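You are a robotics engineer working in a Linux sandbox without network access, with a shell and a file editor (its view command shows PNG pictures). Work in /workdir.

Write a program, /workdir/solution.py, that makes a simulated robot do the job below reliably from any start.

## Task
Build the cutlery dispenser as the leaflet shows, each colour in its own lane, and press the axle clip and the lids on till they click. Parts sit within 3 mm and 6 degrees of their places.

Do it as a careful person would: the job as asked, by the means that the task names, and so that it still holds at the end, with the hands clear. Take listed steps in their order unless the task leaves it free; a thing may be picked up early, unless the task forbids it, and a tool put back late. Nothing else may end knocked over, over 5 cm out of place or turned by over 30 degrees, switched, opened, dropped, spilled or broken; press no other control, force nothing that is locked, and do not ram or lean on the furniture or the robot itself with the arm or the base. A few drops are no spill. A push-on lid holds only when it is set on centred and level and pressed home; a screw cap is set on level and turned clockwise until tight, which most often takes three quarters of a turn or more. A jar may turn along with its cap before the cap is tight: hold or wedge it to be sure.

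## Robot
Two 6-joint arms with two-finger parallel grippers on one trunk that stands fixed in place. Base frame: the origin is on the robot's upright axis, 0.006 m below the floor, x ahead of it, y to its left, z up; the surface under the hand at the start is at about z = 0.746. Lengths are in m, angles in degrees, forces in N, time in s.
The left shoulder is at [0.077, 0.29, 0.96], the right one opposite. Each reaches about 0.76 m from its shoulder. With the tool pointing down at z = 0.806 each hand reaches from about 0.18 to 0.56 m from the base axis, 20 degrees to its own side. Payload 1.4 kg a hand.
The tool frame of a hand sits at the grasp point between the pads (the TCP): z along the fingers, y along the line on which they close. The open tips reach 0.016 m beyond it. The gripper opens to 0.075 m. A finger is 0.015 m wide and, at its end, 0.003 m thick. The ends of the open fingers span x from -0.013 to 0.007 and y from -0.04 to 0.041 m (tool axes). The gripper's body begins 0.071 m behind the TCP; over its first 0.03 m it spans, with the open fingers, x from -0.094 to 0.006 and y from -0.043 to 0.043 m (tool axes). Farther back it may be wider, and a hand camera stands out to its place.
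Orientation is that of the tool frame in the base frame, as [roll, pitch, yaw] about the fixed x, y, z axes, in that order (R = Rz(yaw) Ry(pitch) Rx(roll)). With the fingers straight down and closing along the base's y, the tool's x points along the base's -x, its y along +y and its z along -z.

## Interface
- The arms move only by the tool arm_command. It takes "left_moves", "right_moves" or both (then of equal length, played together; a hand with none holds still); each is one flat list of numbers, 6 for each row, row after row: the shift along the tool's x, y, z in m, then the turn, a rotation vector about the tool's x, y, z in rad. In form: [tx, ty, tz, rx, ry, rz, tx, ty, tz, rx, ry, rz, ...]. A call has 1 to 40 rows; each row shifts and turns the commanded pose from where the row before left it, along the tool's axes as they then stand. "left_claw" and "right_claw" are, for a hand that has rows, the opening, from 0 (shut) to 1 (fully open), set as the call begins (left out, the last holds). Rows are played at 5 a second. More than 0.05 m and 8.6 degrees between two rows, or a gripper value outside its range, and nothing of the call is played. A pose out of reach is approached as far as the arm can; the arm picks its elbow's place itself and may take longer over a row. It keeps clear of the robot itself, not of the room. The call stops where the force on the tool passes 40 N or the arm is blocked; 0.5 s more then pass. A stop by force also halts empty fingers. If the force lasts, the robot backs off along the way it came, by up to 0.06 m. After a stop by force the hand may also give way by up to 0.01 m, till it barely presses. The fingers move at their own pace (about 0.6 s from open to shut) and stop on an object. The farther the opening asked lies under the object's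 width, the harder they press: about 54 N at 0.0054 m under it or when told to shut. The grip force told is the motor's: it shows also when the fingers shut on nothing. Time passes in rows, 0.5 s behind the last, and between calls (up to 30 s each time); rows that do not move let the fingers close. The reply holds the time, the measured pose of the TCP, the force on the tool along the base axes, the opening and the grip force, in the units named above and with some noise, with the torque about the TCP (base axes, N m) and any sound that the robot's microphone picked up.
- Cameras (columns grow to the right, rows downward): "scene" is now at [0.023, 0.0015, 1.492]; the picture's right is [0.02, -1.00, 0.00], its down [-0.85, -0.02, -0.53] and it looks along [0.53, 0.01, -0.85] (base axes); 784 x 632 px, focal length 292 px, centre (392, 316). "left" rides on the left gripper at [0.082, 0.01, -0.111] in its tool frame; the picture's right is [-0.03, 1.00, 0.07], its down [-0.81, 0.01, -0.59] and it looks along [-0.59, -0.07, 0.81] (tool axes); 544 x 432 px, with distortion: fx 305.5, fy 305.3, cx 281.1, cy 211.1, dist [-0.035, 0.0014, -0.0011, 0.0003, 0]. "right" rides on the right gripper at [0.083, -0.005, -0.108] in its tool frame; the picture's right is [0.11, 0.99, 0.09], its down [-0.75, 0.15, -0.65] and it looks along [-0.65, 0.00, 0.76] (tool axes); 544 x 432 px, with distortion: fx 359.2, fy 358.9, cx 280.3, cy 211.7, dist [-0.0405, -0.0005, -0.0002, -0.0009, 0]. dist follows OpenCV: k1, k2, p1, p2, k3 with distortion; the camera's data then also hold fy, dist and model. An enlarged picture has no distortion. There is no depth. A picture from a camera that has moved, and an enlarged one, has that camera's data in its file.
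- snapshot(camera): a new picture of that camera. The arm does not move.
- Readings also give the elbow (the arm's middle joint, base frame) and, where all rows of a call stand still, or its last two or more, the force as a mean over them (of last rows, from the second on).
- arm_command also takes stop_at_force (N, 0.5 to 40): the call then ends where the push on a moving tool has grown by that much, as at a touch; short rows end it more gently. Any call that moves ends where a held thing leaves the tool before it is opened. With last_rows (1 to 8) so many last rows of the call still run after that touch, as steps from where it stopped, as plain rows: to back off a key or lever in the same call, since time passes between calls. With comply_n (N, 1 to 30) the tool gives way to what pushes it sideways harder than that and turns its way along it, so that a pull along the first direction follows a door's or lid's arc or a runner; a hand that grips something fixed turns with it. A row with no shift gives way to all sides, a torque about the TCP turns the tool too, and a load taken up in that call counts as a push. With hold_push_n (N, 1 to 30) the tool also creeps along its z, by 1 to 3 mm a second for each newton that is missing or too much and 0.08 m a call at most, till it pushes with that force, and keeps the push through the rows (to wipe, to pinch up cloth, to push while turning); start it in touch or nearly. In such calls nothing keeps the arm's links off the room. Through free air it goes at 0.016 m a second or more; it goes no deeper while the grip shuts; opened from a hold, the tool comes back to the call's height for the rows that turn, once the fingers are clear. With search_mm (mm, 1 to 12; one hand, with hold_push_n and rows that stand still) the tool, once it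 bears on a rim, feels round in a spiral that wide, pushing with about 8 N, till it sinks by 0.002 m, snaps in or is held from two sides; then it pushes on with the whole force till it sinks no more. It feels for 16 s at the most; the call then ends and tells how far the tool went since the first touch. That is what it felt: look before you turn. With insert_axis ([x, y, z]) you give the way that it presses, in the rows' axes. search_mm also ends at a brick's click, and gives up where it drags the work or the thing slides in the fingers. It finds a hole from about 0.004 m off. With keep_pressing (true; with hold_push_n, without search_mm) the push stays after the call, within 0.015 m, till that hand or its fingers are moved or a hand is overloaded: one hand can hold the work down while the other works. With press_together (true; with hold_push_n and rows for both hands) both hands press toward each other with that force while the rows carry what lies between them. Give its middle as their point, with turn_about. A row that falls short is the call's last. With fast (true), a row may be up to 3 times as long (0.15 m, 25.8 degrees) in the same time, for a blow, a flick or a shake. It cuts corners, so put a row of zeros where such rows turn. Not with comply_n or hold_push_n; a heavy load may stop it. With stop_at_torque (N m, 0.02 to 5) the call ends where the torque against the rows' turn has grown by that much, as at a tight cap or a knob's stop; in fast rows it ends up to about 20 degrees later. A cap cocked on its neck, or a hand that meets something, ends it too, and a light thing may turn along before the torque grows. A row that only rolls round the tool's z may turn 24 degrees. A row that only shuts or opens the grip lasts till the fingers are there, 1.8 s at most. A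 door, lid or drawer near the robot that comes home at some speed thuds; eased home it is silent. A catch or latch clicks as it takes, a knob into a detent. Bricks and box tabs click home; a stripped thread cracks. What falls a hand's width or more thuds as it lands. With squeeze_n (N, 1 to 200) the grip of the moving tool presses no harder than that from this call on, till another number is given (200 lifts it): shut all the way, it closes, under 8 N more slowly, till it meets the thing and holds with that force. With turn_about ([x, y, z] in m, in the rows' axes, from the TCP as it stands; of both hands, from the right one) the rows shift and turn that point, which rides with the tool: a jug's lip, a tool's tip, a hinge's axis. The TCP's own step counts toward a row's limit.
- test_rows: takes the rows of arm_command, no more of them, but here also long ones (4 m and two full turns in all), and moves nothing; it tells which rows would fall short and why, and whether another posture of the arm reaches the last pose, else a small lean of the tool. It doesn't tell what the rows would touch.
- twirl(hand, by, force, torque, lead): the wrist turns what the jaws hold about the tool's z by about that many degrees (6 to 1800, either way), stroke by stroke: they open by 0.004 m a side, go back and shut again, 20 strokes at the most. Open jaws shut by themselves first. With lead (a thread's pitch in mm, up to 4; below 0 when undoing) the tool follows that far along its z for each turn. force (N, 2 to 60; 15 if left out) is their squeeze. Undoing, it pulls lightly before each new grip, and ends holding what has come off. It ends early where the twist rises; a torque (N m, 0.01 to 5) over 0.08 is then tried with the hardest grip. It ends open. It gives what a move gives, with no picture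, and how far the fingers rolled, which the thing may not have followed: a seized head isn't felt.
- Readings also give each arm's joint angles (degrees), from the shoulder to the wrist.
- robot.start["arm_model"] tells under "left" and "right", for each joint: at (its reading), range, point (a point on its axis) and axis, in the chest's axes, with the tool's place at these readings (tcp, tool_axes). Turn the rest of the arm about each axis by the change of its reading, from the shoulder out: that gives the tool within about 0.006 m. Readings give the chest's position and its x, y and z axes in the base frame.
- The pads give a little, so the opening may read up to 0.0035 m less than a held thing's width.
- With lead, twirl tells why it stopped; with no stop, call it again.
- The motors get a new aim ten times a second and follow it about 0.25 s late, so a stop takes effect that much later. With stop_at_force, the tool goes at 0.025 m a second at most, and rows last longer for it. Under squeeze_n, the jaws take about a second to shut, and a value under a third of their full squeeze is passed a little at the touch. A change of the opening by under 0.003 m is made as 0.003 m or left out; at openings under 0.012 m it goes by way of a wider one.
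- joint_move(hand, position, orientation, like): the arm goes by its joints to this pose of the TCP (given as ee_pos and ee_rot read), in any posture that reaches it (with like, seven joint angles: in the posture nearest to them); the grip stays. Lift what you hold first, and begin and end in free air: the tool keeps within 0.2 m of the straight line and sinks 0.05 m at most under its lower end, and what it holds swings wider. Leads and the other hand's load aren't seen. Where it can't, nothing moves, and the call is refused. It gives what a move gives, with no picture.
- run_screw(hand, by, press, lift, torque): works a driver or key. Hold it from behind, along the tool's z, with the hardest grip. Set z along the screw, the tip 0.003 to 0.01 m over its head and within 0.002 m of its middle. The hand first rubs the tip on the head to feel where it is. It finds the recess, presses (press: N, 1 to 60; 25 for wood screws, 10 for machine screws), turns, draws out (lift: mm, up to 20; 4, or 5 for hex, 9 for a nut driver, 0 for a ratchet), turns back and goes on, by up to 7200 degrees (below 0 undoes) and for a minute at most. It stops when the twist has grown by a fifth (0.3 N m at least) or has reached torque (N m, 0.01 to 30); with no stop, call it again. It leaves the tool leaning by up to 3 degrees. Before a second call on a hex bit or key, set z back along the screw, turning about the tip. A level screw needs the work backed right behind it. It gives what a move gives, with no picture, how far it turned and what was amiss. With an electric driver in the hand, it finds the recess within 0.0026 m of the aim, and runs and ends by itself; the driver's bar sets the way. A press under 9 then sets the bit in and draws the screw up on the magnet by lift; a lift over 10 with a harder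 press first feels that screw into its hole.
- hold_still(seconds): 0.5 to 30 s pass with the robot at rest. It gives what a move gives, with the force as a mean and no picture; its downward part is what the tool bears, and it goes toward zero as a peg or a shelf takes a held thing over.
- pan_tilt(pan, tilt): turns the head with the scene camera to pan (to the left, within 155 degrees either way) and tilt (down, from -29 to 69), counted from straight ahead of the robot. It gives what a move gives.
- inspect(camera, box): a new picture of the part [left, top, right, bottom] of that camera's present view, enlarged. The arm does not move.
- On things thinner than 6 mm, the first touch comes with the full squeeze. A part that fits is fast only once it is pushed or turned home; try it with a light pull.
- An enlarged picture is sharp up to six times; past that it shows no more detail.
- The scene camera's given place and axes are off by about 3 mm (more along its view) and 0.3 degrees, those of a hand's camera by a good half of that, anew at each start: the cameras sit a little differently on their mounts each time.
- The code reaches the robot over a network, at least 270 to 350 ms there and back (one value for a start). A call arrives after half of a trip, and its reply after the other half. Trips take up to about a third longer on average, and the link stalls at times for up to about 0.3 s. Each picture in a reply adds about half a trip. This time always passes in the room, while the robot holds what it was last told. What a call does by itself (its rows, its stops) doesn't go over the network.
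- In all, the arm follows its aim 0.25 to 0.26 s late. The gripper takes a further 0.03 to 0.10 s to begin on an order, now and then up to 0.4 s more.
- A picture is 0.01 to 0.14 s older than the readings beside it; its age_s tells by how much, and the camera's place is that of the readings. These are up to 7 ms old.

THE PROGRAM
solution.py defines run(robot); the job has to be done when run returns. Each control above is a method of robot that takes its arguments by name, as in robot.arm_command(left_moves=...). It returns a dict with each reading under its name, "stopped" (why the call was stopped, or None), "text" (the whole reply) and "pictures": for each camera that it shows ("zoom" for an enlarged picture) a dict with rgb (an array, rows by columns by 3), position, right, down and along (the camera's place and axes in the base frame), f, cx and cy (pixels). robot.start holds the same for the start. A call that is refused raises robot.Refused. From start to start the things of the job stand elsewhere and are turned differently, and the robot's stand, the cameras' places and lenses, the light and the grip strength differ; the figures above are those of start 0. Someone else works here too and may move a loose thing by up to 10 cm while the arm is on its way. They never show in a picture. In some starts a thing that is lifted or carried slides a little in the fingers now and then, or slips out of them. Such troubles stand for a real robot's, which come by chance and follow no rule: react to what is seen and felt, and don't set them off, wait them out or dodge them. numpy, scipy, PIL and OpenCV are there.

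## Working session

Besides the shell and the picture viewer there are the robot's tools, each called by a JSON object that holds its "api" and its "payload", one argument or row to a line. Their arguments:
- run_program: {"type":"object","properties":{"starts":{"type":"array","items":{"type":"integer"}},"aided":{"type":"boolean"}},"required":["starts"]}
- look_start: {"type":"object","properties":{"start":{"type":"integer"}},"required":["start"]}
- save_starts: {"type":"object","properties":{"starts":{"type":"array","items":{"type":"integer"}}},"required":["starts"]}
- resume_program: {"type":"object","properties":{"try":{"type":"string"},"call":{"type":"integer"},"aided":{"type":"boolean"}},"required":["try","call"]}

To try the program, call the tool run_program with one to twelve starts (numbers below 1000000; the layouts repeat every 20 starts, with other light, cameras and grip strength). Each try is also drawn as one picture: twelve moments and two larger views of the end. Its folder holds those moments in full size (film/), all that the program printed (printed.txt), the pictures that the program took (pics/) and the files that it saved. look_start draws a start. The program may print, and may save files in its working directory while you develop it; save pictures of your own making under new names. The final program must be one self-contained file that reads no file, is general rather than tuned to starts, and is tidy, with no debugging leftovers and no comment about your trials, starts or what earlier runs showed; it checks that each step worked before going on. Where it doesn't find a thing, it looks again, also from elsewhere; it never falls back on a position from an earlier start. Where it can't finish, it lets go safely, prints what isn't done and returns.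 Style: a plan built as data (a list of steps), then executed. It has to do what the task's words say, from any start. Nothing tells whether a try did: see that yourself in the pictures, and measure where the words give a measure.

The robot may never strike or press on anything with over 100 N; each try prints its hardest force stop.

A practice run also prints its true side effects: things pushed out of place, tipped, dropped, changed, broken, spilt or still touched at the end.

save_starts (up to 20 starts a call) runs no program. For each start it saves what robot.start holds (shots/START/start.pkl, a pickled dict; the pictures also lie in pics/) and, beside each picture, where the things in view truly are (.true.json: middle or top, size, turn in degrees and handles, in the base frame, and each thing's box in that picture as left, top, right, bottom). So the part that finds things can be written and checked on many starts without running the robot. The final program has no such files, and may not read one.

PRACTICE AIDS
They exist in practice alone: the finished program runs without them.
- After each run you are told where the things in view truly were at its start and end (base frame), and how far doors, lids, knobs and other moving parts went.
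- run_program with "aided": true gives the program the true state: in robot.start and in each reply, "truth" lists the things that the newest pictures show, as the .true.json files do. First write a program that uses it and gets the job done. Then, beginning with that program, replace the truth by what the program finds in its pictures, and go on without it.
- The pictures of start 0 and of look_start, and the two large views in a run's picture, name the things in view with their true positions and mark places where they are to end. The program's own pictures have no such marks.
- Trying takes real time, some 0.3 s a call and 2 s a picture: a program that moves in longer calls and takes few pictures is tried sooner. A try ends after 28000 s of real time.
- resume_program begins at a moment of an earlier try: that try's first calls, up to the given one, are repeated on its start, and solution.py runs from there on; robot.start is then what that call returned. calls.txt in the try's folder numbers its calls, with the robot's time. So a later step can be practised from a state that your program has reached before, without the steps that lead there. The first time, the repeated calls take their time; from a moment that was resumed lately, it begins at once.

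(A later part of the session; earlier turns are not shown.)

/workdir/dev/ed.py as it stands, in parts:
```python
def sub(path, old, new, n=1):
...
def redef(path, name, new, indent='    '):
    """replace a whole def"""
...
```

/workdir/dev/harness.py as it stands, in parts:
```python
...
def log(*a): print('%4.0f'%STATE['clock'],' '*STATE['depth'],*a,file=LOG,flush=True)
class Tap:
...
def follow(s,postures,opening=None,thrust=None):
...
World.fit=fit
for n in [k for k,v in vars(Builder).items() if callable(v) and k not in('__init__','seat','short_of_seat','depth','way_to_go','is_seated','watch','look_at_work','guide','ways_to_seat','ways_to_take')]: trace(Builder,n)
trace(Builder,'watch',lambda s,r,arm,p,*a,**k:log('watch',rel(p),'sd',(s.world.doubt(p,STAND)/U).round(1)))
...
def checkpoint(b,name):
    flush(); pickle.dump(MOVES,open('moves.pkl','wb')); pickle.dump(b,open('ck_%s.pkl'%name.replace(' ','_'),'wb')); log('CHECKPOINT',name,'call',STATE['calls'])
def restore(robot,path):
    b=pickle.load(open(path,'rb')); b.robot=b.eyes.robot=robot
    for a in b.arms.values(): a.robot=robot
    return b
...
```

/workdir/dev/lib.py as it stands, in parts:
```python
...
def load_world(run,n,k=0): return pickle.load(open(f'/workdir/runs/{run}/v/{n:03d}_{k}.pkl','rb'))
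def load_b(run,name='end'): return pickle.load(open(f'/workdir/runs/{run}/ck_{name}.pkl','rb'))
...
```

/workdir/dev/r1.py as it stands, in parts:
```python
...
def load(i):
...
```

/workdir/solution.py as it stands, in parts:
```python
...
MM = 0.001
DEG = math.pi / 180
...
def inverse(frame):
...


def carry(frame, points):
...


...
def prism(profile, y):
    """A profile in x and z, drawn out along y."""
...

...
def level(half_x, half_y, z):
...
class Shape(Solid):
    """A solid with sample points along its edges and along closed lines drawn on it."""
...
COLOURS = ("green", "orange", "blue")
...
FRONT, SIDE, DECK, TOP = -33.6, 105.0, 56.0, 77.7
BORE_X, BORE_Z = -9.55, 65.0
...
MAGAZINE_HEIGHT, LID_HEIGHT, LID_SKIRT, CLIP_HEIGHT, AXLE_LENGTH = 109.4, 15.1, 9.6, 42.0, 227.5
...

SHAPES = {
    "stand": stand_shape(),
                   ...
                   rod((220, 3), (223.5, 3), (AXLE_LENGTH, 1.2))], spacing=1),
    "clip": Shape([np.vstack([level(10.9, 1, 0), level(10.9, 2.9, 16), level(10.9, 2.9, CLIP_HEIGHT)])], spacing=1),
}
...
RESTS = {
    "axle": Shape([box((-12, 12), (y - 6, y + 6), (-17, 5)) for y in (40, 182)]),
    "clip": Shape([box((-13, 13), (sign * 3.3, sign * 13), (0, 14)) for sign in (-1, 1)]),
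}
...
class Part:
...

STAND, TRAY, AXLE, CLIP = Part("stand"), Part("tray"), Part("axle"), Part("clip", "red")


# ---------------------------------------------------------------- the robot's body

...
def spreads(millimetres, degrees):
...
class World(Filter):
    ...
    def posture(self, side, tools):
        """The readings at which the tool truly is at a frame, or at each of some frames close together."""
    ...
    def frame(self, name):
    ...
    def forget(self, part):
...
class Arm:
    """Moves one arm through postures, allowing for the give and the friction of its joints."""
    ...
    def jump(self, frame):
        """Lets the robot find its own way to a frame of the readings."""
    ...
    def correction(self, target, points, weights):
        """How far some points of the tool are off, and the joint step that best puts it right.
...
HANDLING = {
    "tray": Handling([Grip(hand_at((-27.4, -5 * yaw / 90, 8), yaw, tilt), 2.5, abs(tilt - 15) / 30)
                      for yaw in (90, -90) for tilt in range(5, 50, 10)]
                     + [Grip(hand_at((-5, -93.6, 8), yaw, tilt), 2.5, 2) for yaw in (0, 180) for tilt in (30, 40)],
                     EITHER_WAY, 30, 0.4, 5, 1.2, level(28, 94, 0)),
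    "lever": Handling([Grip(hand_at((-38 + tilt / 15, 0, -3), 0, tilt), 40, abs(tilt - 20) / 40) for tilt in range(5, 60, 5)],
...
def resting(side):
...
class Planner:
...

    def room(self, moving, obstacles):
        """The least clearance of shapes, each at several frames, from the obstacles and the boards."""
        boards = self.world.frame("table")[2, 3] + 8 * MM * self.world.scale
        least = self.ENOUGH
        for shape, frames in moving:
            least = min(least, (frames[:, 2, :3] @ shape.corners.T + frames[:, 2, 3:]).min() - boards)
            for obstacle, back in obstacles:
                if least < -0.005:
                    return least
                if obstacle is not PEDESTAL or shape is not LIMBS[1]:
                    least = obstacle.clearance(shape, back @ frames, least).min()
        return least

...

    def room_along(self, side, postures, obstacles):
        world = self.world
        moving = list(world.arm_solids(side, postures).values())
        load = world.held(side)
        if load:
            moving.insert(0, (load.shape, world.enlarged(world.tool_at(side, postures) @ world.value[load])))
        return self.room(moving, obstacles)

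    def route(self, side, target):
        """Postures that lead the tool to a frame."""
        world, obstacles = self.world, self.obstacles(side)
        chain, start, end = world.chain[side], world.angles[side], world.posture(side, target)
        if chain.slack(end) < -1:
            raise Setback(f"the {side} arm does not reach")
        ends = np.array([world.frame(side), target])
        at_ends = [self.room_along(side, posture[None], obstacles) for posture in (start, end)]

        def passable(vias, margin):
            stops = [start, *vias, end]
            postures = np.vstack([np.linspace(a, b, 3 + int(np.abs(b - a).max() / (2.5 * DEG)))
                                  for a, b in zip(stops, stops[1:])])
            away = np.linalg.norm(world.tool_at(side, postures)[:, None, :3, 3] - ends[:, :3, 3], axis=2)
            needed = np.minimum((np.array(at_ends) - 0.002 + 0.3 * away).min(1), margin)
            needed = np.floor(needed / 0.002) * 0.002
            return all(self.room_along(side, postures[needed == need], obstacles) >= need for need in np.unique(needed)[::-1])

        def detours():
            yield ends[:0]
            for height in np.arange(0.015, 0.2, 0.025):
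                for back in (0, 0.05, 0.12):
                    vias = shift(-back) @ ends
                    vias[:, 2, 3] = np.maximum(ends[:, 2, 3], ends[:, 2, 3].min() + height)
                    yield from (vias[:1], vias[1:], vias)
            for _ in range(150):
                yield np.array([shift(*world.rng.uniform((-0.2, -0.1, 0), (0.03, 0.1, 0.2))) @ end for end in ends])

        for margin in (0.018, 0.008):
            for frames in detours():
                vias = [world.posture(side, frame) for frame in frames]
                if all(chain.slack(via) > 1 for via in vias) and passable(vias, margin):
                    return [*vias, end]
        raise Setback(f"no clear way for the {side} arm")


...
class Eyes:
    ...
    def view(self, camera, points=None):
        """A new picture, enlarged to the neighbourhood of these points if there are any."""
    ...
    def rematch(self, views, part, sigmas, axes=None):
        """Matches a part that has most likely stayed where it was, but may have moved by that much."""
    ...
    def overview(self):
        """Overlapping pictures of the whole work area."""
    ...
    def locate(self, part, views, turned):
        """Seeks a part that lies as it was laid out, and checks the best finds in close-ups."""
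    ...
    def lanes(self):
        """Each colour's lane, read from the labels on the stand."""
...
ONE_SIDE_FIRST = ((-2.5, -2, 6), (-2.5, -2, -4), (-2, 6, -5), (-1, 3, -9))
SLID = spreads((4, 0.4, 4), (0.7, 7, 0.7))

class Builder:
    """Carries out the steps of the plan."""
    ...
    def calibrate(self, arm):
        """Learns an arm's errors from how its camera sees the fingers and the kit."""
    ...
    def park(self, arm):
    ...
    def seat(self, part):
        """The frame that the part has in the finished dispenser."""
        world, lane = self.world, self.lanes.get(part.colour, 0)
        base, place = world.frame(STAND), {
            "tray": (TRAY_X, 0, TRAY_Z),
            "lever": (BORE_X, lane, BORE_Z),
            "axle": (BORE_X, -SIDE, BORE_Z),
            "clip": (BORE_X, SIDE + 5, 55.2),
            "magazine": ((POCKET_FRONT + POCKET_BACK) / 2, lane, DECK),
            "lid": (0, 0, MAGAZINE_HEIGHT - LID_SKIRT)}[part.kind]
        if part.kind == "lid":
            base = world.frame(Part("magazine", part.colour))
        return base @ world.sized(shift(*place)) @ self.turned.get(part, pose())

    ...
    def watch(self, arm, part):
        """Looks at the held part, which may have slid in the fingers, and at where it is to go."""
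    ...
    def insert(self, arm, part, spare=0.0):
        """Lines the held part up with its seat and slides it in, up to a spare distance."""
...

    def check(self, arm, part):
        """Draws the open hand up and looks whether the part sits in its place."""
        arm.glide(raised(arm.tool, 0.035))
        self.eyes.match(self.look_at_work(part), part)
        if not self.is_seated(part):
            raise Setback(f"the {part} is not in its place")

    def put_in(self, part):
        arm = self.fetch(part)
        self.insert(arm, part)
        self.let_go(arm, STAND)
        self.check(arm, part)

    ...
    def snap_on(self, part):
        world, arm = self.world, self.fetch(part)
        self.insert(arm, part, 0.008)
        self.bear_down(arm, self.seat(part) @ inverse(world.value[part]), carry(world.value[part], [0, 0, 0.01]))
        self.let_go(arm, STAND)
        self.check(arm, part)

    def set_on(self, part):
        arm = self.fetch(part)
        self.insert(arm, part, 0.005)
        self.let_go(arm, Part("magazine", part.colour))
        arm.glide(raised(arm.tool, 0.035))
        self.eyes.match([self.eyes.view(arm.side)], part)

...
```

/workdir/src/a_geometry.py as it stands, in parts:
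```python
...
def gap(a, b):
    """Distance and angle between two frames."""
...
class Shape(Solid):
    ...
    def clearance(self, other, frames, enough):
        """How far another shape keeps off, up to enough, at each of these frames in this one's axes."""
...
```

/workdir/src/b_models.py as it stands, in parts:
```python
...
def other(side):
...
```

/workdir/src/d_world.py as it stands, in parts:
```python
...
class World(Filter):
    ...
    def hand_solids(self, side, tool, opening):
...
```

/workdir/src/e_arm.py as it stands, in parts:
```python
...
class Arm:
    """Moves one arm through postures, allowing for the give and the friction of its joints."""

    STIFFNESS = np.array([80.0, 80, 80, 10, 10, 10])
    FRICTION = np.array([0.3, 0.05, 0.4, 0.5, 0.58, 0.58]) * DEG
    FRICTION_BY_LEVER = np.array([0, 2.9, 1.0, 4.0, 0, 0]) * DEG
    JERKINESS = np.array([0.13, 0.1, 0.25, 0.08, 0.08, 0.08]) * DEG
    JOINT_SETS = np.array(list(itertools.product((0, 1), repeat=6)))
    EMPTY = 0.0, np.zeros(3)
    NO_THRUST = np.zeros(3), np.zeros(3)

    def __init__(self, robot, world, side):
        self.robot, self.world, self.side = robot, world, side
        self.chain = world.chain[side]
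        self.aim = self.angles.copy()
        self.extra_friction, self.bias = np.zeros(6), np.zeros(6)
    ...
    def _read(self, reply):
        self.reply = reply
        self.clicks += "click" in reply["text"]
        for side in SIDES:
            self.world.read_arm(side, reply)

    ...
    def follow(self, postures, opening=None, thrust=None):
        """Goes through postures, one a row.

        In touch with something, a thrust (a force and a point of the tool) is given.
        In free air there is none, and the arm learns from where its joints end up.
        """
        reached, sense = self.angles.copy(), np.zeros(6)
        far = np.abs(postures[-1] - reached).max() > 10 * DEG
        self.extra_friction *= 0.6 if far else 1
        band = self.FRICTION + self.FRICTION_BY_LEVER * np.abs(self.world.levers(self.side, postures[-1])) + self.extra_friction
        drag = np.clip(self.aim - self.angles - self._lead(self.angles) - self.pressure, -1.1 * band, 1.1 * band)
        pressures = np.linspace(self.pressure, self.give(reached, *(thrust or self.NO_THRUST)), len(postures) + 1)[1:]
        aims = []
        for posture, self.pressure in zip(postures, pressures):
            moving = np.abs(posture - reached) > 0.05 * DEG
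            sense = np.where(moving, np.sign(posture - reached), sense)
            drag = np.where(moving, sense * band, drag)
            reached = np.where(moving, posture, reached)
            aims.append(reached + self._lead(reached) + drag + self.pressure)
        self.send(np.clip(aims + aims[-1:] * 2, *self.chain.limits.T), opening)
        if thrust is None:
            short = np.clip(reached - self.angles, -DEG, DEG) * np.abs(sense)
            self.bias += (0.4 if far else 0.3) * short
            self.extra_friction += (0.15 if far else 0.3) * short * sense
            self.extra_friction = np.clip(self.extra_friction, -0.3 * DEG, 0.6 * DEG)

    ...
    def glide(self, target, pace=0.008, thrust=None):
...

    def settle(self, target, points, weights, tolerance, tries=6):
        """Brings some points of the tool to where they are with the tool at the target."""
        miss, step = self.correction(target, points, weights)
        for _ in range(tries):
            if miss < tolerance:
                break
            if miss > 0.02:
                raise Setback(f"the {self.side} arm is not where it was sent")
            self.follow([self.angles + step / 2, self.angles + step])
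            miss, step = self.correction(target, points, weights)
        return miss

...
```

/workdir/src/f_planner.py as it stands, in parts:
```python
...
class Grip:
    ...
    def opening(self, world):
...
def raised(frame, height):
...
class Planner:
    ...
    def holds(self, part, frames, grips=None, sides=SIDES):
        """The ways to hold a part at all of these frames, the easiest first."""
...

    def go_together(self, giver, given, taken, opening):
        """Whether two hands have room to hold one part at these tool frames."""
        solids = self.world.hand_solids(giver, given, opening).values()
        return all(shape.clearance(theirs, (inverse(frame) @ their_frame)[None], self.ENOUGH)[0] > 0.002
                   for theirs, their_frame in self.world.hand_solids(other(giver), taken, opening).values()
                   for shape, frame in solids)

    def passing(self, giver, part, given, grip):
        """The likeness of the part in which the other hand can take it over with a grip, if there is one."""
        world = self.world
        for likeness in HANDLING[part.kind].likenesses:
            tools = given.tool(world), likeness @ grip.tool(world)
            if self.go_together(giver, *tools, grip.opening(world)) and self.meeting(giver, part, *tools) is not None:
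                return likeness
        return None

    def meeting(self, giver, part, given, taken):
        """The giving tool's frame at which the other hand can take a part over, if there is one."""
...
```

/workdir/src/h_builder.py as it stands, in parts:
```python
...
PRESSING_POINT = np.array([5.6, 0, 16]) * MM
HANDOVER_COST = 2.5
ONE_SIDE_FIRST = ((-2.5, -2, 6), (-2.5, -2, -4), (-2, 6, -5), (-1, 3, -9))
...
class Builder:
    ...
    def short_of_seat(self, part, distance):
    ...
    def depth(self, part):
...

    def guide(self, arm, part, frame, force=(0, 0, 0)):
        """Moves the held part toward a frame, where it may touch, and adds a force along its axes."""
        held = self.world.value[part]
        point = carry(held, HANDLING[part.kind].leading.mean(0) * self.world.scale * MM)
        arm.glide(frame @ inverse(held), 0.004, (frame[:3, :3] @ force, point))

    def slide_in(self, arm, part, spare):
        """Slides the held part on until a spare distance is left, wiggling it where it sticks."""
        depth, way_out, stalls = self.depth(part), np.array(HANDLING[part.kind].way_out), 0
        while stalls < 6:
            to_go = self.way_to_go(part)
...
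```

```bash
cd /workdir && cat > /tmp/e.py <<'E'
exec(open('dev/ed.py').read())
sub('b','''    "clip": Shape([np.vstack([level(10.9, 1, 0), level(10.9, 2.9, 16), level(10.9, 2.9, CLIP_HEIGHT)])], spacing=1),''','''    "clip": clip_shape(),''')
sub('b','''SHAPES = {''','''def clip_shape():
    thick = (-2.9, 2.9)
    prong = np.array([(2.5, 12.8), (10.55, 12.8), (9.1, 0), (3.8, 0), (2.5, 1.4)])
    flank = np.array([(10.55, 12.8), (10.9, 16), (10.9, CLIP_HEIGHT)])
    return Shape([prism(prong, thick), prism(prong * [-1, 1], thick), prism([*flank, *flank * [-1, 1]], thick)], spacing=1)


SHAPES = {''')
sub('f','''    def room(self, moving, obstacles):''','''    def room(self, moving, obstacles, enough=ENOUGH):''')
sub('f','least = self.ENOUGH','least = enough')
sub('f','def room_along(self, side, postures, obstacles):','def room_along(self, side, postures, obstacles, enough=ENOUGH):')
sub('f','''        return self.room(moving, obstacles)

''','''        return self.room(moving, obstacles, enough)

''')
sub('f','''        at_ends = [self.room_along(side, posture[None], obstacles) for''','''        margins = (0.055, 0.035, 0.018, 0.008) if world.held(side) else (0.03, 0.018, 0.008)
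        at_ends = [self.room_along(side, posture[None], obstacles, margins[0]) for''')
sub('f','0.002 + 0.3 * away','0.002 + (0.2 + 5 * margin) * away')
sub('f','''            return all(self.room_along(side, postures[needed == need], obstacles) >= need for need in np.unique(needed)[::-1])''','''            return all(self.room_along(side, postures[needed == need], obstacles, need + MM) >= need
                       for need in np.unique(needed)[::-1])''')
sub('f','for margin in (0.018, 0.008):\n            for frames in detours():','for margin in margins:\n            for frames in detours(150 if margin < 0.02 else 20):')
sub('f','def detours():','def detours(random_ones):')
sub('f','for _ in range(150):','for _ in range(random_ones):')
sub('h','(BORE_X, SIDE + 5, 55.2)','(BORE_X, SIDE + 5.4, 55.2)')
redef('h','survey','''
    def survey(self):
        """Finds every part and reads the lanes' colours."""
        for arm in self.arms.values():
            arm.jump(resting(arm.side))
        self.robot.pan_tilt(pan=0, tilt=55)
        self.eyes.view("scene")
        self.take_stock()
        self.world.rests = {part.kind: self.world.frame(part) for part in self.world.parts if part.kind in RESTS}
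        self.lanes = self.eyes.lanes()

    def take_stock(self):
        """Looks whether the loose parts are where they were, and seeks those that are not."""
        world = self.world
        for arm in self.arms.values():
            self.park(arm)
        views = self.eyes.overview()
        for part in KIT:
            if world.parent.get(part) == "table":
                score = self.eyes.rematch(views, part, NUDGED)
                if score is not None and score < world.GOOD_MATCH:
                    world.forget(part)
        for part in KIT:
            if part not in world.parts:
                self.eyes.locate(part, views, 60 if part == STAND else 180)
''')
sub('b','''Part("clip", "red")
''','''Part("clip", "red")
LEVERS, MAGAZINES, LIDS = ([Part(kind, colour) for colour in COLOURS] for kind in ("lever", "magazine", "lid"))
KIT = [STAND, *LIDS, *MAGAZINES, *LEVERS, TRAY, AXLE, CLIP]
''')
sub('h','SLID = spreads((4, 0.4, 4), (0.7, 7, 0.7))','SLID = spreads((5, 0.4, 5), (0.7, 8, 0.7))\nNUDGED = spreads((6, 6, 0.3), (0.2, 0.2, 4))')
sub('h','''    def check(self, arm, part):''','''    def centre(self, arm, part):
        """Shifts the held part to the middle of the play that its seat leaves."""
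        world = self.world
        for _ in range(3):
            self.watch(arm, part)
            held = world.value[part]
            points = carry(held, HANDLING[part.kind].leading * world.scale * MM)
            miss, step = arm.correction(self.seat(part) @ inverse(held), points, np.diag([1, 1, 0.5]))
            if miss < 1.6 * MM:
                break
            arm.follow([arm.angles + step / 2, arm.angles + step], thrust=Arm.NO_THRUST)

    def check(self, arm, part):''')
sub('h','''        self.insert(arm, part)
        self.let_go''','''        self.insert(arm, part)
        self.centre(arm, part)
        self.let_go''')
sub('h','self.insert(arm, part, 0.008)','self.insert(arm, part, 0.005)')
E
python3 /tmp/e.py; cat > dev/try1.py <<'E'
CK=None
def run(robot):
    os.makedirs('v',exist_ok=True); robot=Tap(robot)
    steps=[('put_in',p) for p in [TRAY]+LEVERS]+[('thread',AXLE),('push_home',AXLE),('snap_on',CLIP)]+[('put_in',p) for p in MAGAZINES[::-1]]+[(a,p) for p in LIDS for a in('set_on','press_on')]
    if CK:
        b=STATE['b']=restore(robot,'/workdir/runs/%s/ck_%s.pkl'%CK); steps=steps[[(a+'_'+str(p)).replace(' ','_') for a,p in steps].index(CK[1]):]
    else:
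        b=STATE['b']=Builder(robot); b.survey(); log(b.lanes,b.world.scale,len(b.world.parts))
        for a in b.arms.values(): b.calibrate(a); log(b.world.value[a.side,'offsets']/DEG,b.world.scale)
    for a,p in steps:
        checkpoint(b,a+'_'+str(p))
        try: b.take_stock(); getattr(b,a)(p)
        except Setback as e: log('SETBACK',e); print(e); break
    checkpoint(b,'end')
E
cat > mk.sh <<'E'
#!/bin/sh
# mk.sh [devscript [RUN checkpoint]]
cd /workdir; if [ -n "$1" ]; then cat src/*.py dev/common.py dev/harness.py dev/$1.py > solution.py; else cat src/*.py > solution.py; fi
if [ -n "$2" ]; then echo "CK=('$2','$3')" >> solution.py; grep CHECKPOINT runs/$2/log.txt | tr ' ' _ | grep "$3"; fi; python3 -m py_compile solution.py
E
./mk.sh try1 019_start27 snap_on_clip
```

```text
_508__CHECKPOINT_snap_on_clip_call_280
```

{"api": "resume_program", "payload": {
  "try": "019_start27",
  "call": 280,
  "aided": true
}}

```text
start 27: the program ran to its end; ended at 700 s after 104 calls; force stops 0; side effects: dispenser blue is still touched; picture: runs/021_start27/film.png
truly, at the start (base frame, m): dispenser stand middle [0.55, -0.039, 0.787], turned -103.0 degrees; catch tray middle [0.419, -0.266, 0.769], turned 78.0 degrees; green lever middle [0.393, 0.201, 0.774], turned -66.0 degrees; green magazine middle [0.561, 0.381, 0.81], turned 105.0 degrees; orange lever middle [0.379, 0.279, 0.774], turned -69.0 degrees; orange magazine middle [0.563, 0.225, 0.81], turned 115.0 degrees; blue lever middle [0.375, 0.342, 0.774], turned -72.0 degrees; blue magazine middle [0.556, 0.311, 0.81], turned 99.0 degrees; lever axle middle [0.473, -0.305, 0.774], turned 168.0 degrees; green magazine lid middle [0.581, -0.39, 0.766], turned 78.0 degrees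; orange magazine lid middle [0.591, -0.318, 0.766], turned 73.0 degrees; blue magazine lid middle [0.608, -0.253, 0.766], turned 78.0 degrees; axle clip middle [0.393, -0.388, 0.778], turned 78.0 degrees; magazine board middle [0.498, 0.288, 0.758], turned -79.0 degrees; axle board middle [0.531, -0.318, 0.763], turned -102.0 degrees
truly, at the end (base frame, m): dispenser stand middle [0.551, -0.039, 0.787], turned -103.0 degrees; catch tray middle [0.444, -0.025, 0.768], turned -103.0 degrees; green lever middle [0.494, 0.028, 0.819], turned -103.0 degrees; green magazine middle [0.564, 0.385, 0.81], turned 103.0 degrees; orange lever middle [0.48, -0.032, 0.819], turned -102.0 degrees; orange magazine middle [0.567, 0.199, 0.81], turned 157.0 degrees; blue lever middle [0.467, -0.092, 0.819], turned -103.0 degrees; blue magazine middle [0.324, 0.038, 0.9], turned 20.0 degrees; green magazine lid middle [0.555, -0.385, 0.766], turned 77.0 degrees; orange magazine lid middle [0.566, -0.313, 0.766], turned 72.0 degrees; blue magazine lid middle [0.585, -0.249, 0.766], turned 77.0 degrees; magazine board middle [0.498, 0.294, 0.758], turned -81.0 degrees; axle board middle [0.505, -0.311, 0.763], turned -103.0 degrees
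the fingers missed the blue magazine
```

```bash
cd /workdir && ./lg 021_start27 0 900 'settled|line_up|fit #[0-9]+ stand|park|mv r 3 T[1-9]' | cut -c1-130
```

```text
 0 CHECKPOINT snap_on_clip call 0
 0 take_stock
 515 mv r 18 F [0 0 -2] 
 515 fit #1 green lid 0.88 (s0.89/122) d0.7 a0.1
 515 fit #1 green lid 0.88 (s0.89/122) d0.7 a0.1
 515 fit #1 orange li 0.80 (s0.75/123 s0.76/122) d0.4 a0.1
 515 fit #1 orange li 0.80 (s0.75/123 s0.76/122) d0.4 a0.2
 515 fit #1 blue lid 0.84 (s0.82/120 s0.82/117) d0.0 a0.2
 515 fit #1 blue lid 0.84 (s0.82/120 s0.82/117) d0.0 a0.3
 515 fit #1 green mag 0.77 (s0.78/243 s0.53/13) d0.6 a0.7
 515 fit #1 green mag 0.76 (s0.78/244 s0.52/14) d1.1 a0.8
 515 fit #1 orange ma 0.14 (s0.14/181 s0.13/187) d0.0 a0.0
 515 fit #1 orange ma 0.14 (s0.14/181 s0.13/187) d0.0 a0.0
 515 fit #1 blue maga 0.80 (s0.78/281 s0.77/252) d2.2 a0.1
 515 fit #1 blue maga 0.80 (s0.78/281 s0.77/252) d2.2 a0.2
 515 fit #1 clip 0.66 (s0.65/36) d0.5 a0.1
 515 fit #1 clip 0.68 (s0.66/36) d0.6 a0.5
 515 fit #4 orange ma 0.80 (s0.83/663) d0.5 a0.2
 515 snap_on clip
 515 fetch clip
 515 grasp clip right 0.7 grip([2 0 26] z[0.82 0 -0.57] c1.4)
 524 mv r 15 F [0 0 3] 
 524 fit #5 clip 0.82 (r0.82/79) d2.1 a2.6
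 526 mv r 2 F [-1 1 2] 
 526 fit #6 clip 0.80 (r0.80/78) d0.2 a0.7
 529 mv r 4 F [2 1 3] 
 529 fit #7 clip 0.75 (r0.74/72) d0.9 a0.8
 532 mv r 2 F [1 0 3] 
 534 mv r 2 F [0 0 2] 
 534 close_on right clip grip([2 0 26] z[0.82 0 -0.57] c1.4)
 535 fingers (0, 200) 0.0049 55.3
 535 lift right clip
 537 mv r 5 T0 F [0 0 -6] [-30.5 -471.8 -17.6 0.1 2 3.6]
 537 insert right clip 0.0050
 546 mv r 33 F [0 -2 2] [-2.4 -0.6 29.2 0.2 0.4 0.2]
 546 post_lookout right clip 0.0050
 552 mv l 18 F [-2 0 -1] 
 552 fit #8 clip 0.77 (l0.74/27 r0.81/59) d1.8 a0.8
 552 fit #8 clip 0.78 (l0.74/28 r0.83/59) d1.9 a0.9
 552 watch [-5.2 1.1 28.7 0.2 0.7 1.1] sd [0.7 0.4 0.6 0.6 1.7 0.7]
 556 mv r 3 F [-2 -3 1] [-0.7 3 18.3 0.5 0 0.5]
 556 fit #11 clip 0.78 (l0.73/27 r0.83/59) d0.1 a0.3
 556 fit #11 clip 0.78 (l0.74/27 r0.83/59) d0.1 a0.6
 556 watch [-1.3 4 18.4 0.5 -0.2 0.9] sd [0.6 0.3 0.5 0.5 1.5 0.6]
 559 mv r 2 F [-1 -1 1] [0.8 0.6 16.6 -0.2 -0.8 0.2]
 561 mv r 2 F [-2 -3 1] [1.1 0.5 15.3 0.2 -0.9 -0.4]
 563 mv r 2 F [0 2 -2] [0.3 -0.7 16.3 0 -0.8 -0.4]
 564 mv r 2 F [-1 0 -2] [-0.3 -1 16.4 0.1 -0.6 -0.8]
 566 mv r 2 F [2 3 -2] [-0.1 -1.5 16.6 -0.2 -0.6 -0.5]
 568 mv r 2 F [0 1 -2] [-0.2 -0.4 16.7 0.4 -0.6 -0.9]
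 568 fit #14 clip 0.78 (l0.72/27 r0.83/59) d0.2 a0.2
 568 fit #14 clip 0.77 (l0.72/28 r0.83/58) d0.2 a0.9
 568 watch [-0.4 -0.6 15.5 0.3 -0.6 -0.8] sd [0.6 0.3 0.4 0.5 1.4 0.6]
 572 mv r 2 T0 F [-4 -4 0] [-0.8 1.2 8.7 -0.1 -0.1 0.1]
 573 mv r 1 T0 F [3 6 -1] [-0.5 2 9.4 0.4 -0.3 0.1]
 573 slide_in right clip 0.0050
 575 mv r 2 T0 F [-2 -3 2] [-0.5 2.3 7.3 0.4 -0.3 0.1]
 577 mv r 2 T0 F [0 -1 2] [-0.4 2.4 6.8 0.4 -0.3 0.1]
 578 mv r 2 T0 F [-1 -1 4] [-0.3 2.4 6.8 0.5 -0.3 0.1]
 580 mv r 2 T1 F [-4 -4 2] [-0.1 2.8 6.8 0.5 -0.3 0.1]
 582 mv r 2 T2 F [0 0 4] [-1.1 3.1 6.5 0.5 -0.2 0.2]
 583 mv r 2 T2 F [-1 1 4] [-0.1 1.5 6.6 0.2 -0.3 0.2]
 585 mv r 1 T2 F [-4 -5 4] [0 2.9 6.7 0.6 -0.3 0]
 585 fit #17 clip 0.78 (l0.69/27 r0.82/59) d0.5 a0.4
 585 fit #17 clip 0.78 (l0.72/27 r0.82/60) d0.9 a1.0
 585 watch [0.3 4 8.4 0.8 -0.2 0.1] sd [0.6 0.3 0.4 0.4 1.3 0.5]
 590 mv r 5 T0 F [1 0 -2] [-0.9 -0.3 23.5 -0.2 0.1 0.1]
 590 fit #20 clip 0.75 (l0.72/27 r0.79/59) d0.4 a0.5
 590 fit #20 clip 0.77 (l0.77/26 r0.77/59) d0.8 a1.4
 590 watch [-0.8 -0.1 21.9 -0.3 -0.4 0.1] sd [0.6 0.3 0.4 0.4 1.3 0.5]
 594 mv r 2 F [-1 0 1] [-2.1 0.7 14.9 -0.2 0.1 0.3]
 594 fit #23 clip 0.79 (l0.75/27 r0.82/59) d0.1 a0.1
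 594 fit #23 clip 0.79 (l0.75/27 r0.83/59) d0.3 a0.5
 594 watch [-1.5 1.8 16.4 0 0.1 0.5] sd [0.5 0.3 0.4 0.4 1.2 0.4]
 597 mv r 2 F [0 0 2] [-0.6 -1.2 12.1 -0.6 -0.3 0]
 599 mv r 2 F [2 3 -2] [0.3 0.4 19.6 0.1 -0.6 0]
 601 mv r 2 F [-1 -1 0] [0.4 0 16.7 0.2 -0.7 -0.4]
 601 fit #26 clip 0.80 (l0.74/27 r0.83/59) d0.1 a0.0
 601 fit #26 clip 0.80 (l0.75/27 r0.83/59) d0.2 a0.2
 601 watch [0.6 0.5 17 0.2 -0.7 -0.3] sd [0.5 0.3 0.4 0.4 1.2 0.4]
 605 mv r 2 T0 F [-4 -5 0] [-1 -1.5 8.4 -0.5 -0.1 -0.2]
 606 mv r 1 T0 F [-1 0 2] [-0.4 -0.3 9.2 -0.3 -0.3 -0.1]
 606 slide_in right clip 0.0050
 608 mv r 2 T0 F [-1 -1 2] [-0.7 -0.9 2.5 -0.5 -0.1 -0.1]
 608 bear_down right [515 60 838] [0.02 0 0.02]
 610 TEXT ['heard: snap'] None
 610 push r [0 0 -4] F [-4.6, -3.8, 5.9] tip [518.9 57.9 808.8] rot [0.1 -0.1 -0.7] [-1 -1.1 -0.6 -0.6 -0.1 0.3]
 612 push r [0 0 -9] F [-2.7, -1.2, 10.5] tip [517.8 57.5 807.6] rot [0.3 0.3 -0.7] [-2.1 -1.7 -1.9 -0.8 0.3 0.2]
 614 push r [0 0 -14] F [1.8, 2.2, 12.4] tip [517.3 57.4 807.5] rot [0.1 0.3 -0.6] [-2.5 -1.9 -2 -0.5 0.3 0.2]
 616 push r [0 0 -19] F [-4.6, -4.2, 21.4] tip [516.1 56 804.5] rot [0.7 0.8 -1.3] [-3.5 -3.7 -5 -1.5 0.8 0.2]
 617 push r [0 0 -24] F [-1.0, -1.2, 20.1] tip [515 54.9 803.5] rot [0.5 0.7 -1] [-4.3 -5 -6 -1.1 0.7 0.2]
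 619 push r [0 0 -28] F [-4.8, -3.9, 28.9] tip [512.6 52.3 795.2] rot [1.2 1.3 -2] [-6.2 -8.2 -14.3 -2.3 1.3 0.2]
 621 push r [0 0 -32] F [2.0, 0.9, 26.2] tip [512.9 53.1 797.3] rot [1 1.2 -1.7] [-6 -7.4 -12.2 -2 1.2 0.2]
 624 mv r 6 T0 F [-1 -1 -1] [-0.3 -0.5 1.2 0 -0.3 -0.4]
 624 push r [0 0 0] F [-1.2, -1.4, -0.6] tip [519.7 58.2 810.6] rot [-0.6 -1.5 2] [-0.3 -0.5 1.2 0 -0.3 -0.4]
 624 let_go right stand
 625 fingers (np.float64(0.01746601345098516),) 0.0178 0.1
 625 check right clip
 627 mv r 5 F [1 1 -2] 
 627 fit #29 clip 0.74 (l0.71/37 r0.78/77) d1.0 a0.6
 627 SEATED clip True [-0.6 -0.3 1 0.3 -0.2 0] true [-1.2 -1.2 1.6 0 0 -1]
 627 CHECKPOINT put_in_blue magazine call 75
 627 take_stock
 635 mv l 18 F [2 3 1] 
 642 mv r 23 F [3 -2 1] 
 642 fit #32 green lid 0.38 (s0.55/122) d0.0 a0.0
 642 fit #32 green lid 0.46 (s0.64/123) d0.0 a0.0
 642 fit #32 orange li 0.33 (s0.47/123 s0.47/122) d0.0 a0.0
 642 fit #32 orange li 0.81 (s0.77/123 s0.77/123) d25.8 a1.1
 642 fit #32 blue lid 0.35 (s0.52/119 s0.52/117) d0.0 a0.0
 642 fit #32 blue lid 0.86 (s0.84/121 s0.84/121) d22.8 a1.1
 642 fit #32 green mag 0.79 (s0.78/237 s0.67/12) d0.0 a0.1
 642 fit #32 green mag 0.79 (s0.78/236 s0.68/13) d0.1 a0.2
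 642 fit #32 orange ma 0.79 (s0.80/301 s0.80/308) d0.2 a0.0
 642 fit #32 orange ma 0.80 (s0.82/301 s0.82/308) d0.3 a0.3
 642 fit #32 blue maga 0.82 (s0.80/271 s0.81/244) d0.1 a0.0
 642 fit #32 blue maga 0.82 (s0.80/270 s0.80/244) d0.2 a0.1
 642 fit #35 green lid 0.88 (s0.88/271) d0.2 a0.2
 642 put_in blue magazine
 642 fetch blue magazine
 642 grasp blue magazine left 0.4 grip([0 0 84] z[0.77 0 -0.64] c0.8)
 652 mv l 18 F [0 0 2] 
 652 fit #36 green mag 0.72 (l0.68/236) d2.4 a0.3, orange ma 0.82
 652 fit #36 blue maga 0.83 (l0.82/160) d0.9 a0.1
 654 mv l 2 F [0 0 1] 
 654 fit #37 green mag 0.73 (l0.72/239) d0.6 a0.1, orange ma 0.79
 654 fit #37 blue maga 0.83 (l0.82/198) d0.5 a0.1
 657 mv l 4 F [0 1 1] 
 657 fit #38 blue maga 0.82 (l0.80/168) d0.5 a0.1
 659 mv l 2 F [1 -1 1] 
 659 close_on left blue magazine grip([0 0 84] z[0.77 0 -0.64] c0.8)
 661 fingers (0, 200) 0.0409 54.9
 661 lift left blue magazine
 663 mv l 5 T0 F [0 1 -3] [-126.3 419.9 -13 0.4 0.6 20.6]
 663 hand_over left right blue magazine grip([-15 0 84] z[0.82 0 -0.57] c1.9)
 673 mv l 29 F [1 1 0] [-291 96 44.6 -0.1 -0.4 123.2]
 681 mv r 27 F [0 -1 1] 
 681 fit #39 blue maga 0.82 (l0.85/166 r0.79/141) d0.2 a0.1
 681 fit #39 blue maga 0.82 (l0.85/166 r0.79/141) d0.3 a0.1
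 684 mv r 4 F [1 0 1] 
 684 fit #41 blue maga 0.83 (l0.83/166 r0.81/141) d0.3 a0.1
 684 fit #41 blue maga 0.83 (l0.84/167 r0.80/141) d0.6 a0.3
 688 mv r 3 F [0 -1 2] 
 688 fit #43 blue maga 0.84 (l0.81/166 r0.87/84) d0.1 a0.0
 688 fit #43 blue maga 0.86 (l0.85/168 r0.88/84) d0.6 a0.2
 691 mv r 2 F [-1 0 1] 
 692 mv r 2 F [3 1 0] 
 692 close_on right blue magazine grip([-15 0 84] z[0.82 0 -0.57] c1.9)
 698 fingers (0, 200) 0.0465 54.7
 700 fingers (np.float64(0.05327325888228132),) 0.0536 0.1
 700 SETBACK the fingers missed the blue magazine
 700 CHECKPOINT end call 104
```

```bash
cd /workdir && cat dev/mv2.py; cd dev; python3 - <<'E'
from lib import *
M=pickle.load(open('../runs/021_start27/moves.pkl','rb'))
for side,free,q0,a0,P,a1,q1,b0,c0 in [m for m in M if m[0]=='right'][6:22]:
    print('want',((P[-1]-q0)/DEG).round(2),'got',((q1-q0)/DEG).round(2),'lead',((a1-q1)/DEG).round(1))
b=load_b('021_start27','put_in_blue_magazine'); _,b.world=load_world('021_start27',36); b.planner.world=w=b.world; p=Part('magazine','blue'); there=b.seat(p); here=w.frame(p)
for F in([here,raised(here,.04)],[there,raised(there,.035),raised(there,.042)]): print([(h.side[0],round(h.cost,1),int(h.grip.corner[0,3]),round(math.degrees(math.asin(h.grip.corner[0,2])))) for h in b.planner.holds(p,F)[:14]])
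E
cd ..; ./vw 021_start27 2 600 43r 44r
```

```text
from lib import *
M=pickle.load(open(f'../runs/{sys.argv[1]}/moves.pkl','rb')); T=[l.split()[0] for l in open(f'../runs/{sys.argv[1]}/log.txt') if ' mv ' in l]
f=lambda v:' '.join('%4.1f'%x for x in v[1:4]/DEG)
print('t free | wanted step | done | lead after | band | bias   (J2 J3 J4)')
for t,(side,free,q0,a0,ps,a,q,b,c) in zip(T,M):
    if float(sys.argv[2])<=float(t)<=float(sys.argv[3]): print(t,int(free),'|',f(ps[-1]-q0),'|',f(q-q0),'|',f(a-q),'|',f(b),'|',f(c))
print(q/DEG)
want [  0.01 -11.91  -1.4   13.28   0.01   0.01] got [ -0.14 -11.73  -1.04  14.92  -0.12   0.02] lead [ 0.3 -1.2 -1.2 -0.8 -0.3  0.5]
want [ 65.34  48.76 -98.91  68.02  52.08  50.96] got [ 65.64  48.22 -97.85  67.66  51.72  51.1 ] lead [ 0.3  2.  -0.6 -0.5  1.2  0.6]
want [-0.2   1.81 -0.23 -1.39  1.06  0.46] got [-0.27  1.53 -0.03 -1.98  0.68  0.27] lead [ 0.   2.1 -1.4 -0.1  1.4  0.9]
want [0.   0.33 0.   0.36 1.12 0.41] got [ 0.03  0.38 -0.04  0.05  1.23  0.24] lead [-0.   1.9 -1.4  1.   1.1  1. ]
want [0.   0.   0.   0.38 0.   0.55] got [-0.02  0.21 -0.1   0.12  0.24  0.79] lead [ 0.   1.7 -1.3  1.2  0.9  0.7]
want [ 0.   -0.21  0.    0.44 -0.25  0.  ] got [ 0.01 -0.22  0.08  0.43 -0.09  0.04] lead [-0.  -1.6 -1.3  1.1 -0.4  0.6]
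want [ 0.    0.    0.    0.   -0.15  0.25] got [-0.01  0.06 -0.31  0.66 -0.04  0.63] lead [ 0.  -1.7 -1.   0.4 -0.5  0.4]
want [ 0.    0.    0.   -0.41 -0.25 -0.8 ] got [-0.02 -0.04  0.06 -0.11 -0.01 -0.58] lead [ 0.  -1.6 -1.1 -0.6 -0.7 -0.6]
want [0.   0.   0.   0.   0.   1.12] got [-0.03 -0.03  0.03 -0.02 -0.09  0.81] lead [ 0.  -1.6 -1.1 -0.5 -0.6  0.8]
want [-0.2   0.51 -0.24 -0.31 -0.83 -0.87] got [-0.06  0.88 -0.31 -0.6  -0.69 -0.97] lead [-0.1  1.5 -1.3 -0.2 -0.7 -0.4]
want [-0.17 -0.09  0.47 -0.39 -0.13  0.06] got [-0.04 -0.41  0.8  -0.9  -0.09  0.18] lead [-0.1 -1.3 -0.4  0.  -0.6  0.6]
want [-0.15  0.53 -0.05  0.04 -0.03 -0.02] got [ 0.05  0.28 -0.05 -0.17  0.04  0.02] lead [-0.2  2.2 -1.3  0.2 -0.7  0.6]
want [-0.16  0.36  0.13 -0.02 -0.05 -0.03] got [-0.02  0.02  0.08 -0.16 -0.03  0.  ] lead [-0.1  2.3 -0.1  0.4 -0.6  0.6]
want [-0.16  0.34  0.04  0.14 -0.04 -0.03] got [ 0.01 -0.04  0.13 -0.15  0.08 -0.03] lead [-0.2  2.5 -0.1  1.6 -0.9  0.6]
want [-0.16  0.38 -0.09  0.29 -0.06 -0.02] got [-0.02  0.09 -0.16  0.04 -0.03  0.01] lead [-0.4  2.5 -1.1  1.2 -0.6  0.6]
want [-0.15  0.29  0.07  0.25 -0.05 -0.03] got [ 0.24 -0.02  0.    0.12 -0.18  0.04] lead [ 0.1  2.7  0.3  1.7 -2.3  0.9]
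[('l', 0.2, 0, 30), ('l', 0.3, 0, 35), ('l', 0.3, 0, 40), ('l', 0.4, 0, 45), ('l', 0.4, 0, 50), ('l', 0.8, -15, 30), ('l', 0.8, -15, 35), ('l', 0.8, -15, 40), ('l', 0.9, -15, 45), ('l', 1.2, -30, 30), ('l', np.float64(1.3), 0, 55), ('l', np.float64(1.3), -15, 50), ('l', 1.3, -30, 35), ('l', 1.3, -30, 40)]
[('r', np.float64(0.4), 0, 45), ('r', 0.4, 0, 50), ('r', 0.5, 0, 55), ('r', np.float64(0.8), 0, 40), ('r', 0.9, -15, 45), ('r', 0.9, -15, 50), ('r', np.float64(0.9), 0, 60), ('r', 1.0, -15, 55), ('r', np.float64(1.0), -15, 40), ('r', np.float64(1.3), -30, 40), ('r', 1.4, -30, 45), ('r', 1.4, -30, 50), ('r', np.float64(1.4), -15, 60), ('r', 1.5, -30, 55)]
```

View /workdir/tmp/m.jpg

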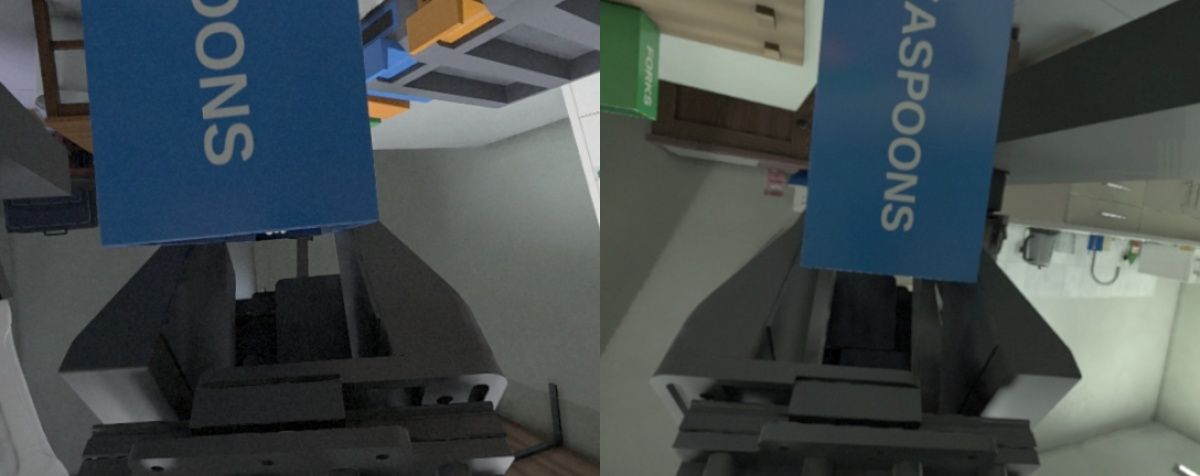

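```bash
cd /workdir && cat > /tmp/e.py <<'E'
exec(open('dev/ed.py').read())
sub('e','self.clicks += "click" in reply["text"]','self.clicks += any(sound in reply["text"] for sound in ("click", "snap"))')
sub('e','''            self.bias += (0.4 if far else 0.3) * short
''','''            self.bias = np.clip(self.bias + (0.4 if far else 0.3) * short, -self.MOST_BIAS, self.MOST_BIAS)
''')
sub('e','np.clip(self.extra_friction, -0.3 * DEG, 0.6 * DEG)','np.clip(self.extra_friction, -0.3 * band, 0.6 * DEG)')
sub('e','''    JOINT_SETS =''','''    MOST_BIAS = np.array([0, 2, 2, 3, 2, 0.5]) * DEG
    JOINT_SETS =''')
sub('e','''            self.follow([self.angles + step / 2, self.angles + step])
''','''            self.nudge(step)
''')
sub('e','''    def settle(self''','''    def nudge(self, step, thrust=None):
        self.follow([self.angles + step / 2, self.angles + step], thrust=thrust)

    def settle(self''')
redef('f','go_together','''
    def room_between(self, giver, given, taken, opening):
        """The clearance of two hands that hold one part at these tool frames."""
        solids = self.world.hand_solids(giver, given, opening).values()
        return min(shape.clearance(theirs, (inverse(frame) @ their_frame)[None], self.ENOUGH)[0]
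                   for theirs, their_frame in self.world.hand_solids(other(giver), taken, opening).values()
                   for shape, frame in solids)
''')
sub('f','''            if self.go_together(giver, *tools, grip.opening(world)) and self.meeting(giver, part, *tools) is not None:''','''            if (self.room_between(giver, *tools, grip.opening(world)) > 0.14 * part.shape.radius - 1.4 * MM
                    and self.meeting(giver, part, *tools) is not None):''')
sub('h','HANDOVER_COST = 2.5','HANDOVER_COST = 4')
sub('h','''        world = self.world
        arm.glide(raised(arm.tool, 0.035), thrust=Arm.NO_THRUST)
''','''        world, start = self.world, arm.tool
        for height in (0.008, 0.02, 0.04):
            arm.glide(raised(start, height), thrust=Arm.NO_THRUST)
        if gap(arm.tool, raised(start, 0.04))[0] > 0.005:
            arm.glide(raised(start, 0.05), thrust=Arm.NO_THRUST)
''')
redef('h','line_up','''
    def aim(self, part, frame):
        """The tool's frame with the held part at this one, the points that matter, and how much each way does."""
        world, handling = self.world, HANDLING[part.kind]
        way, held = frame[:3, :3] @ handling.way_out, world.value[part]
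        return frame @ inverse(held), carry(held, handling.leading * world.scale * MM), np.eye(3) - 0.6 * np.outer(way, way)

    def line_up(self, arm, part, offset):
        """Brings the held part to an offset from the mouth of its seat."""
        tolerance = HANDLING[part.kind].tolerance * MM

        def aim():
            return self.aim(part, self.short_of_seat(part, self.depth(part)) @ offset)

        self.watch(arm, part)
        arm.glide(aim()[0], 0.005)
        for _ in range(3):
            self.watch(arm, part)
            if arm.correction(*aim())[0] < 1.3 * tolerance:
                break
            arm.settle(*aim(), tolerance)
''')
redef('h','guide','''
    def guide(self, arm, part, frame, force=(0, 0, 0)):
        """Moves the held part toward a frame, where it may touch, and adds a force along its axes."""
        target, points, weights = self.aim(part, frame)
        thrust = frame[:3, :3] @ force, points.mean(0)
        if gap(arm.tool, target)[0] > 0.011:
            arm.glide(target, 0.004, thrust)
        else:
            arm.nudge(arm.correction(target, points, weights)[1], thrust)
''')
redef('h','centre','''
    def centre(self, arm, part):
        """Shifts the held part to the middle of the play that its seat leaves."""
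        for _ in range(3):
            self.watch(arm, part)
            if arm.correction(*self.aim(part, self.seat(part)))[0] < 1.6 * MM:
                break
            self.guide(arm, part, self.seat(part))
''')
E
python3 /tmp/e.py; sed -i "s/'look_at_work','guide'/'look_at_work','guide','aim'/" dev/harness.py; cd dev;  python3 - <<'E'
from lib import *
b=load_b('021_start27','put_in_blue_magazine'); _,b.world=load_world('021_start27',36); b.planner.world=w=b.world; p=Part('magazine','blue'); there=b.seat(p); here=w.frame(p)
F=[there,raised(there,.035),raised(there,.042)]; print([(h.side[0],round(float(h.cost),1),int(h.grip.corner[0,3]),round(math.degrees(math.asin(h.grip.corner[0,2])))) for h in b.planner.holds(p,F,None,['left'])[:8]])
E
cd ..; sed -i 's/    if t: log(.fit #%d.%view.n/    if t and not(STATE.get("quiet") and min(r.values())>.6 and d<.004): log("fit #%d"%view.n/' dev/harness.py; cat >> dev/harness.py <<'E'
_stock=Builder.take_stock
def take_stock(s,*a):
    STATE['quiet']=1
    try: _stock(s,*a)
    finally: STATE['quiet']=0
Builder.take_stock=take_stock
E
./mk.sh try1 021_start27 put_in_blue_magazine; head -3 runs/021_start27/calls.txt; grep -n "^355 \|^75 " runs/021_start27/calls.txt
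```

```text
[('l', 1.5, -30, 65), ('l', 1.6, -30, 60), ('l', 1.6, -30, 70), ('l', 1.7, 0, 60), ('l', 1.7, -15, 60), ('l', 1.9, -30, 75), ('l', 2.0, -45, 60), ('l', 2.0, -45, 65)]
_627__CHECKPOINT_put_in_blue_magazine_call_75
1 1.1 s joint_move
2 2.3 s joint_move
3 3.8 s pan_tilt
75:75 147.3 s arm_command
355:355 628.7 s inspect
```

```bash
cd /workdir && sed -i "s/    flush(); pickle.dump(MOVES/    b._calls=STATE['calls']; flush(); pickle.dump(MOVES/; s/b.robot=b.eyes.robot=robot$/b.robot=b.eyes.robot=robot; STATE['calls']=getattr(b,'_calls',355)/" dev/harness.py && ./mk.sh try1 021_start27 put_in_blue_magazine
```

```text
_627__CHECKPOINT_put_in_blue_magazine_call_75
```

{"api": "resume_program", "payload": {
  "try": "021_start27",
  "call": 355,
  "aided": true
}}

```text
start 27: the program ran to its end; ended at 1254 s after 367 calls; force stops 0; side effects: none; picture: runs/022_start27/film.png
truly, at the start (base frame, m): dispenser stand middle [0.55, -0.039, 0.787], turned -103.0 degrees; catch tray middle [0.419, -0.266, 0.769], turned 78.0 degrees; green lever middle [0.393, 0.201, 0.774], turned -66.0 degrees; green magazine middle [0.561, 0.381, 0.81], turned 105.0 degrees; orange lever middle [0.379, 0.279, 0.774], turned -69.0 degrees; orange magazine middle [0.563, 0.225, 0.81], turned 115.0 degrees; blue lever middle [0.375, 0.342, 0.774], turned -72.0 degrees; blue magazine middle [0.556, 0.311, 0.81], turned 99.0 degrees; lever axle middle [0.473, -0.305, 0.774], turned 168.0 degrees; green magazine lid middle [0.581, -0.39, 0.766], turned 78.0 degrees; orange magazine lid middle [0.591, -0.318, 0.766], turned 73.0 degrees; blue magazine lid middle [0.608, -0.253, 0.766], turned 78.0 degrees; axle clip middle [0.393, -0.388, 0.778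], turned 78.0 degrees; magazine board middle [0.498, 0.288, 0.758], turned -79.0 degrees; axle board middle [0.531, -0.318, 0.763], turned -102.0 degrees
truly, at the end (base frame, m): dispenser stand middle [0.551, -0.039, 0.787], turned -103.0 degrees; catch tray middle [0.444, -0.025, 0.768], turned -103.0 degrees; green lever middle [0.494, 0.028, 0.819], turned -103.0 degrees; green magazine middle [0.614, 0.001, 0.855], turned 77.0 degrees; orange lever middle [0.48, -0.032, 0.819], turned -102.0 degrees; orange magazine middle [0.6, -0.059, 0.855], turned 77.0 degrees; blue lever middle [0.467, -0.092, 0.819], turned -103.0 degrees; blue magazine middle [0.586, -0.119, 0.855], turned 77.0 degrees; lever axle middle [0.496, -0.035, 0.811], turned 167.0 degrees; green magazine lid middle [0.614, 0.001, 0.907], turned 77.0 degrees; orange magazine lid middle [0.6, -0.059, 0.907], turned 77.0 degrees; blue magazine lid middle [0.585, -0.249, 0.766], turned 77.0 degrees; axle clip middle [0.519, 0.065, 0.823], turned 76.0 degrees; cutlery dispenser leaflet middle [0.901, 0.002, 0.883], turned -112.0 degrees; axle board middle [0.505, -0.311, 0.763], turned -103.0 degrees; magazine board middle [0.498, 0.294, 0.758], turned -81.0 degrees
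the orange lid is not in its place
```

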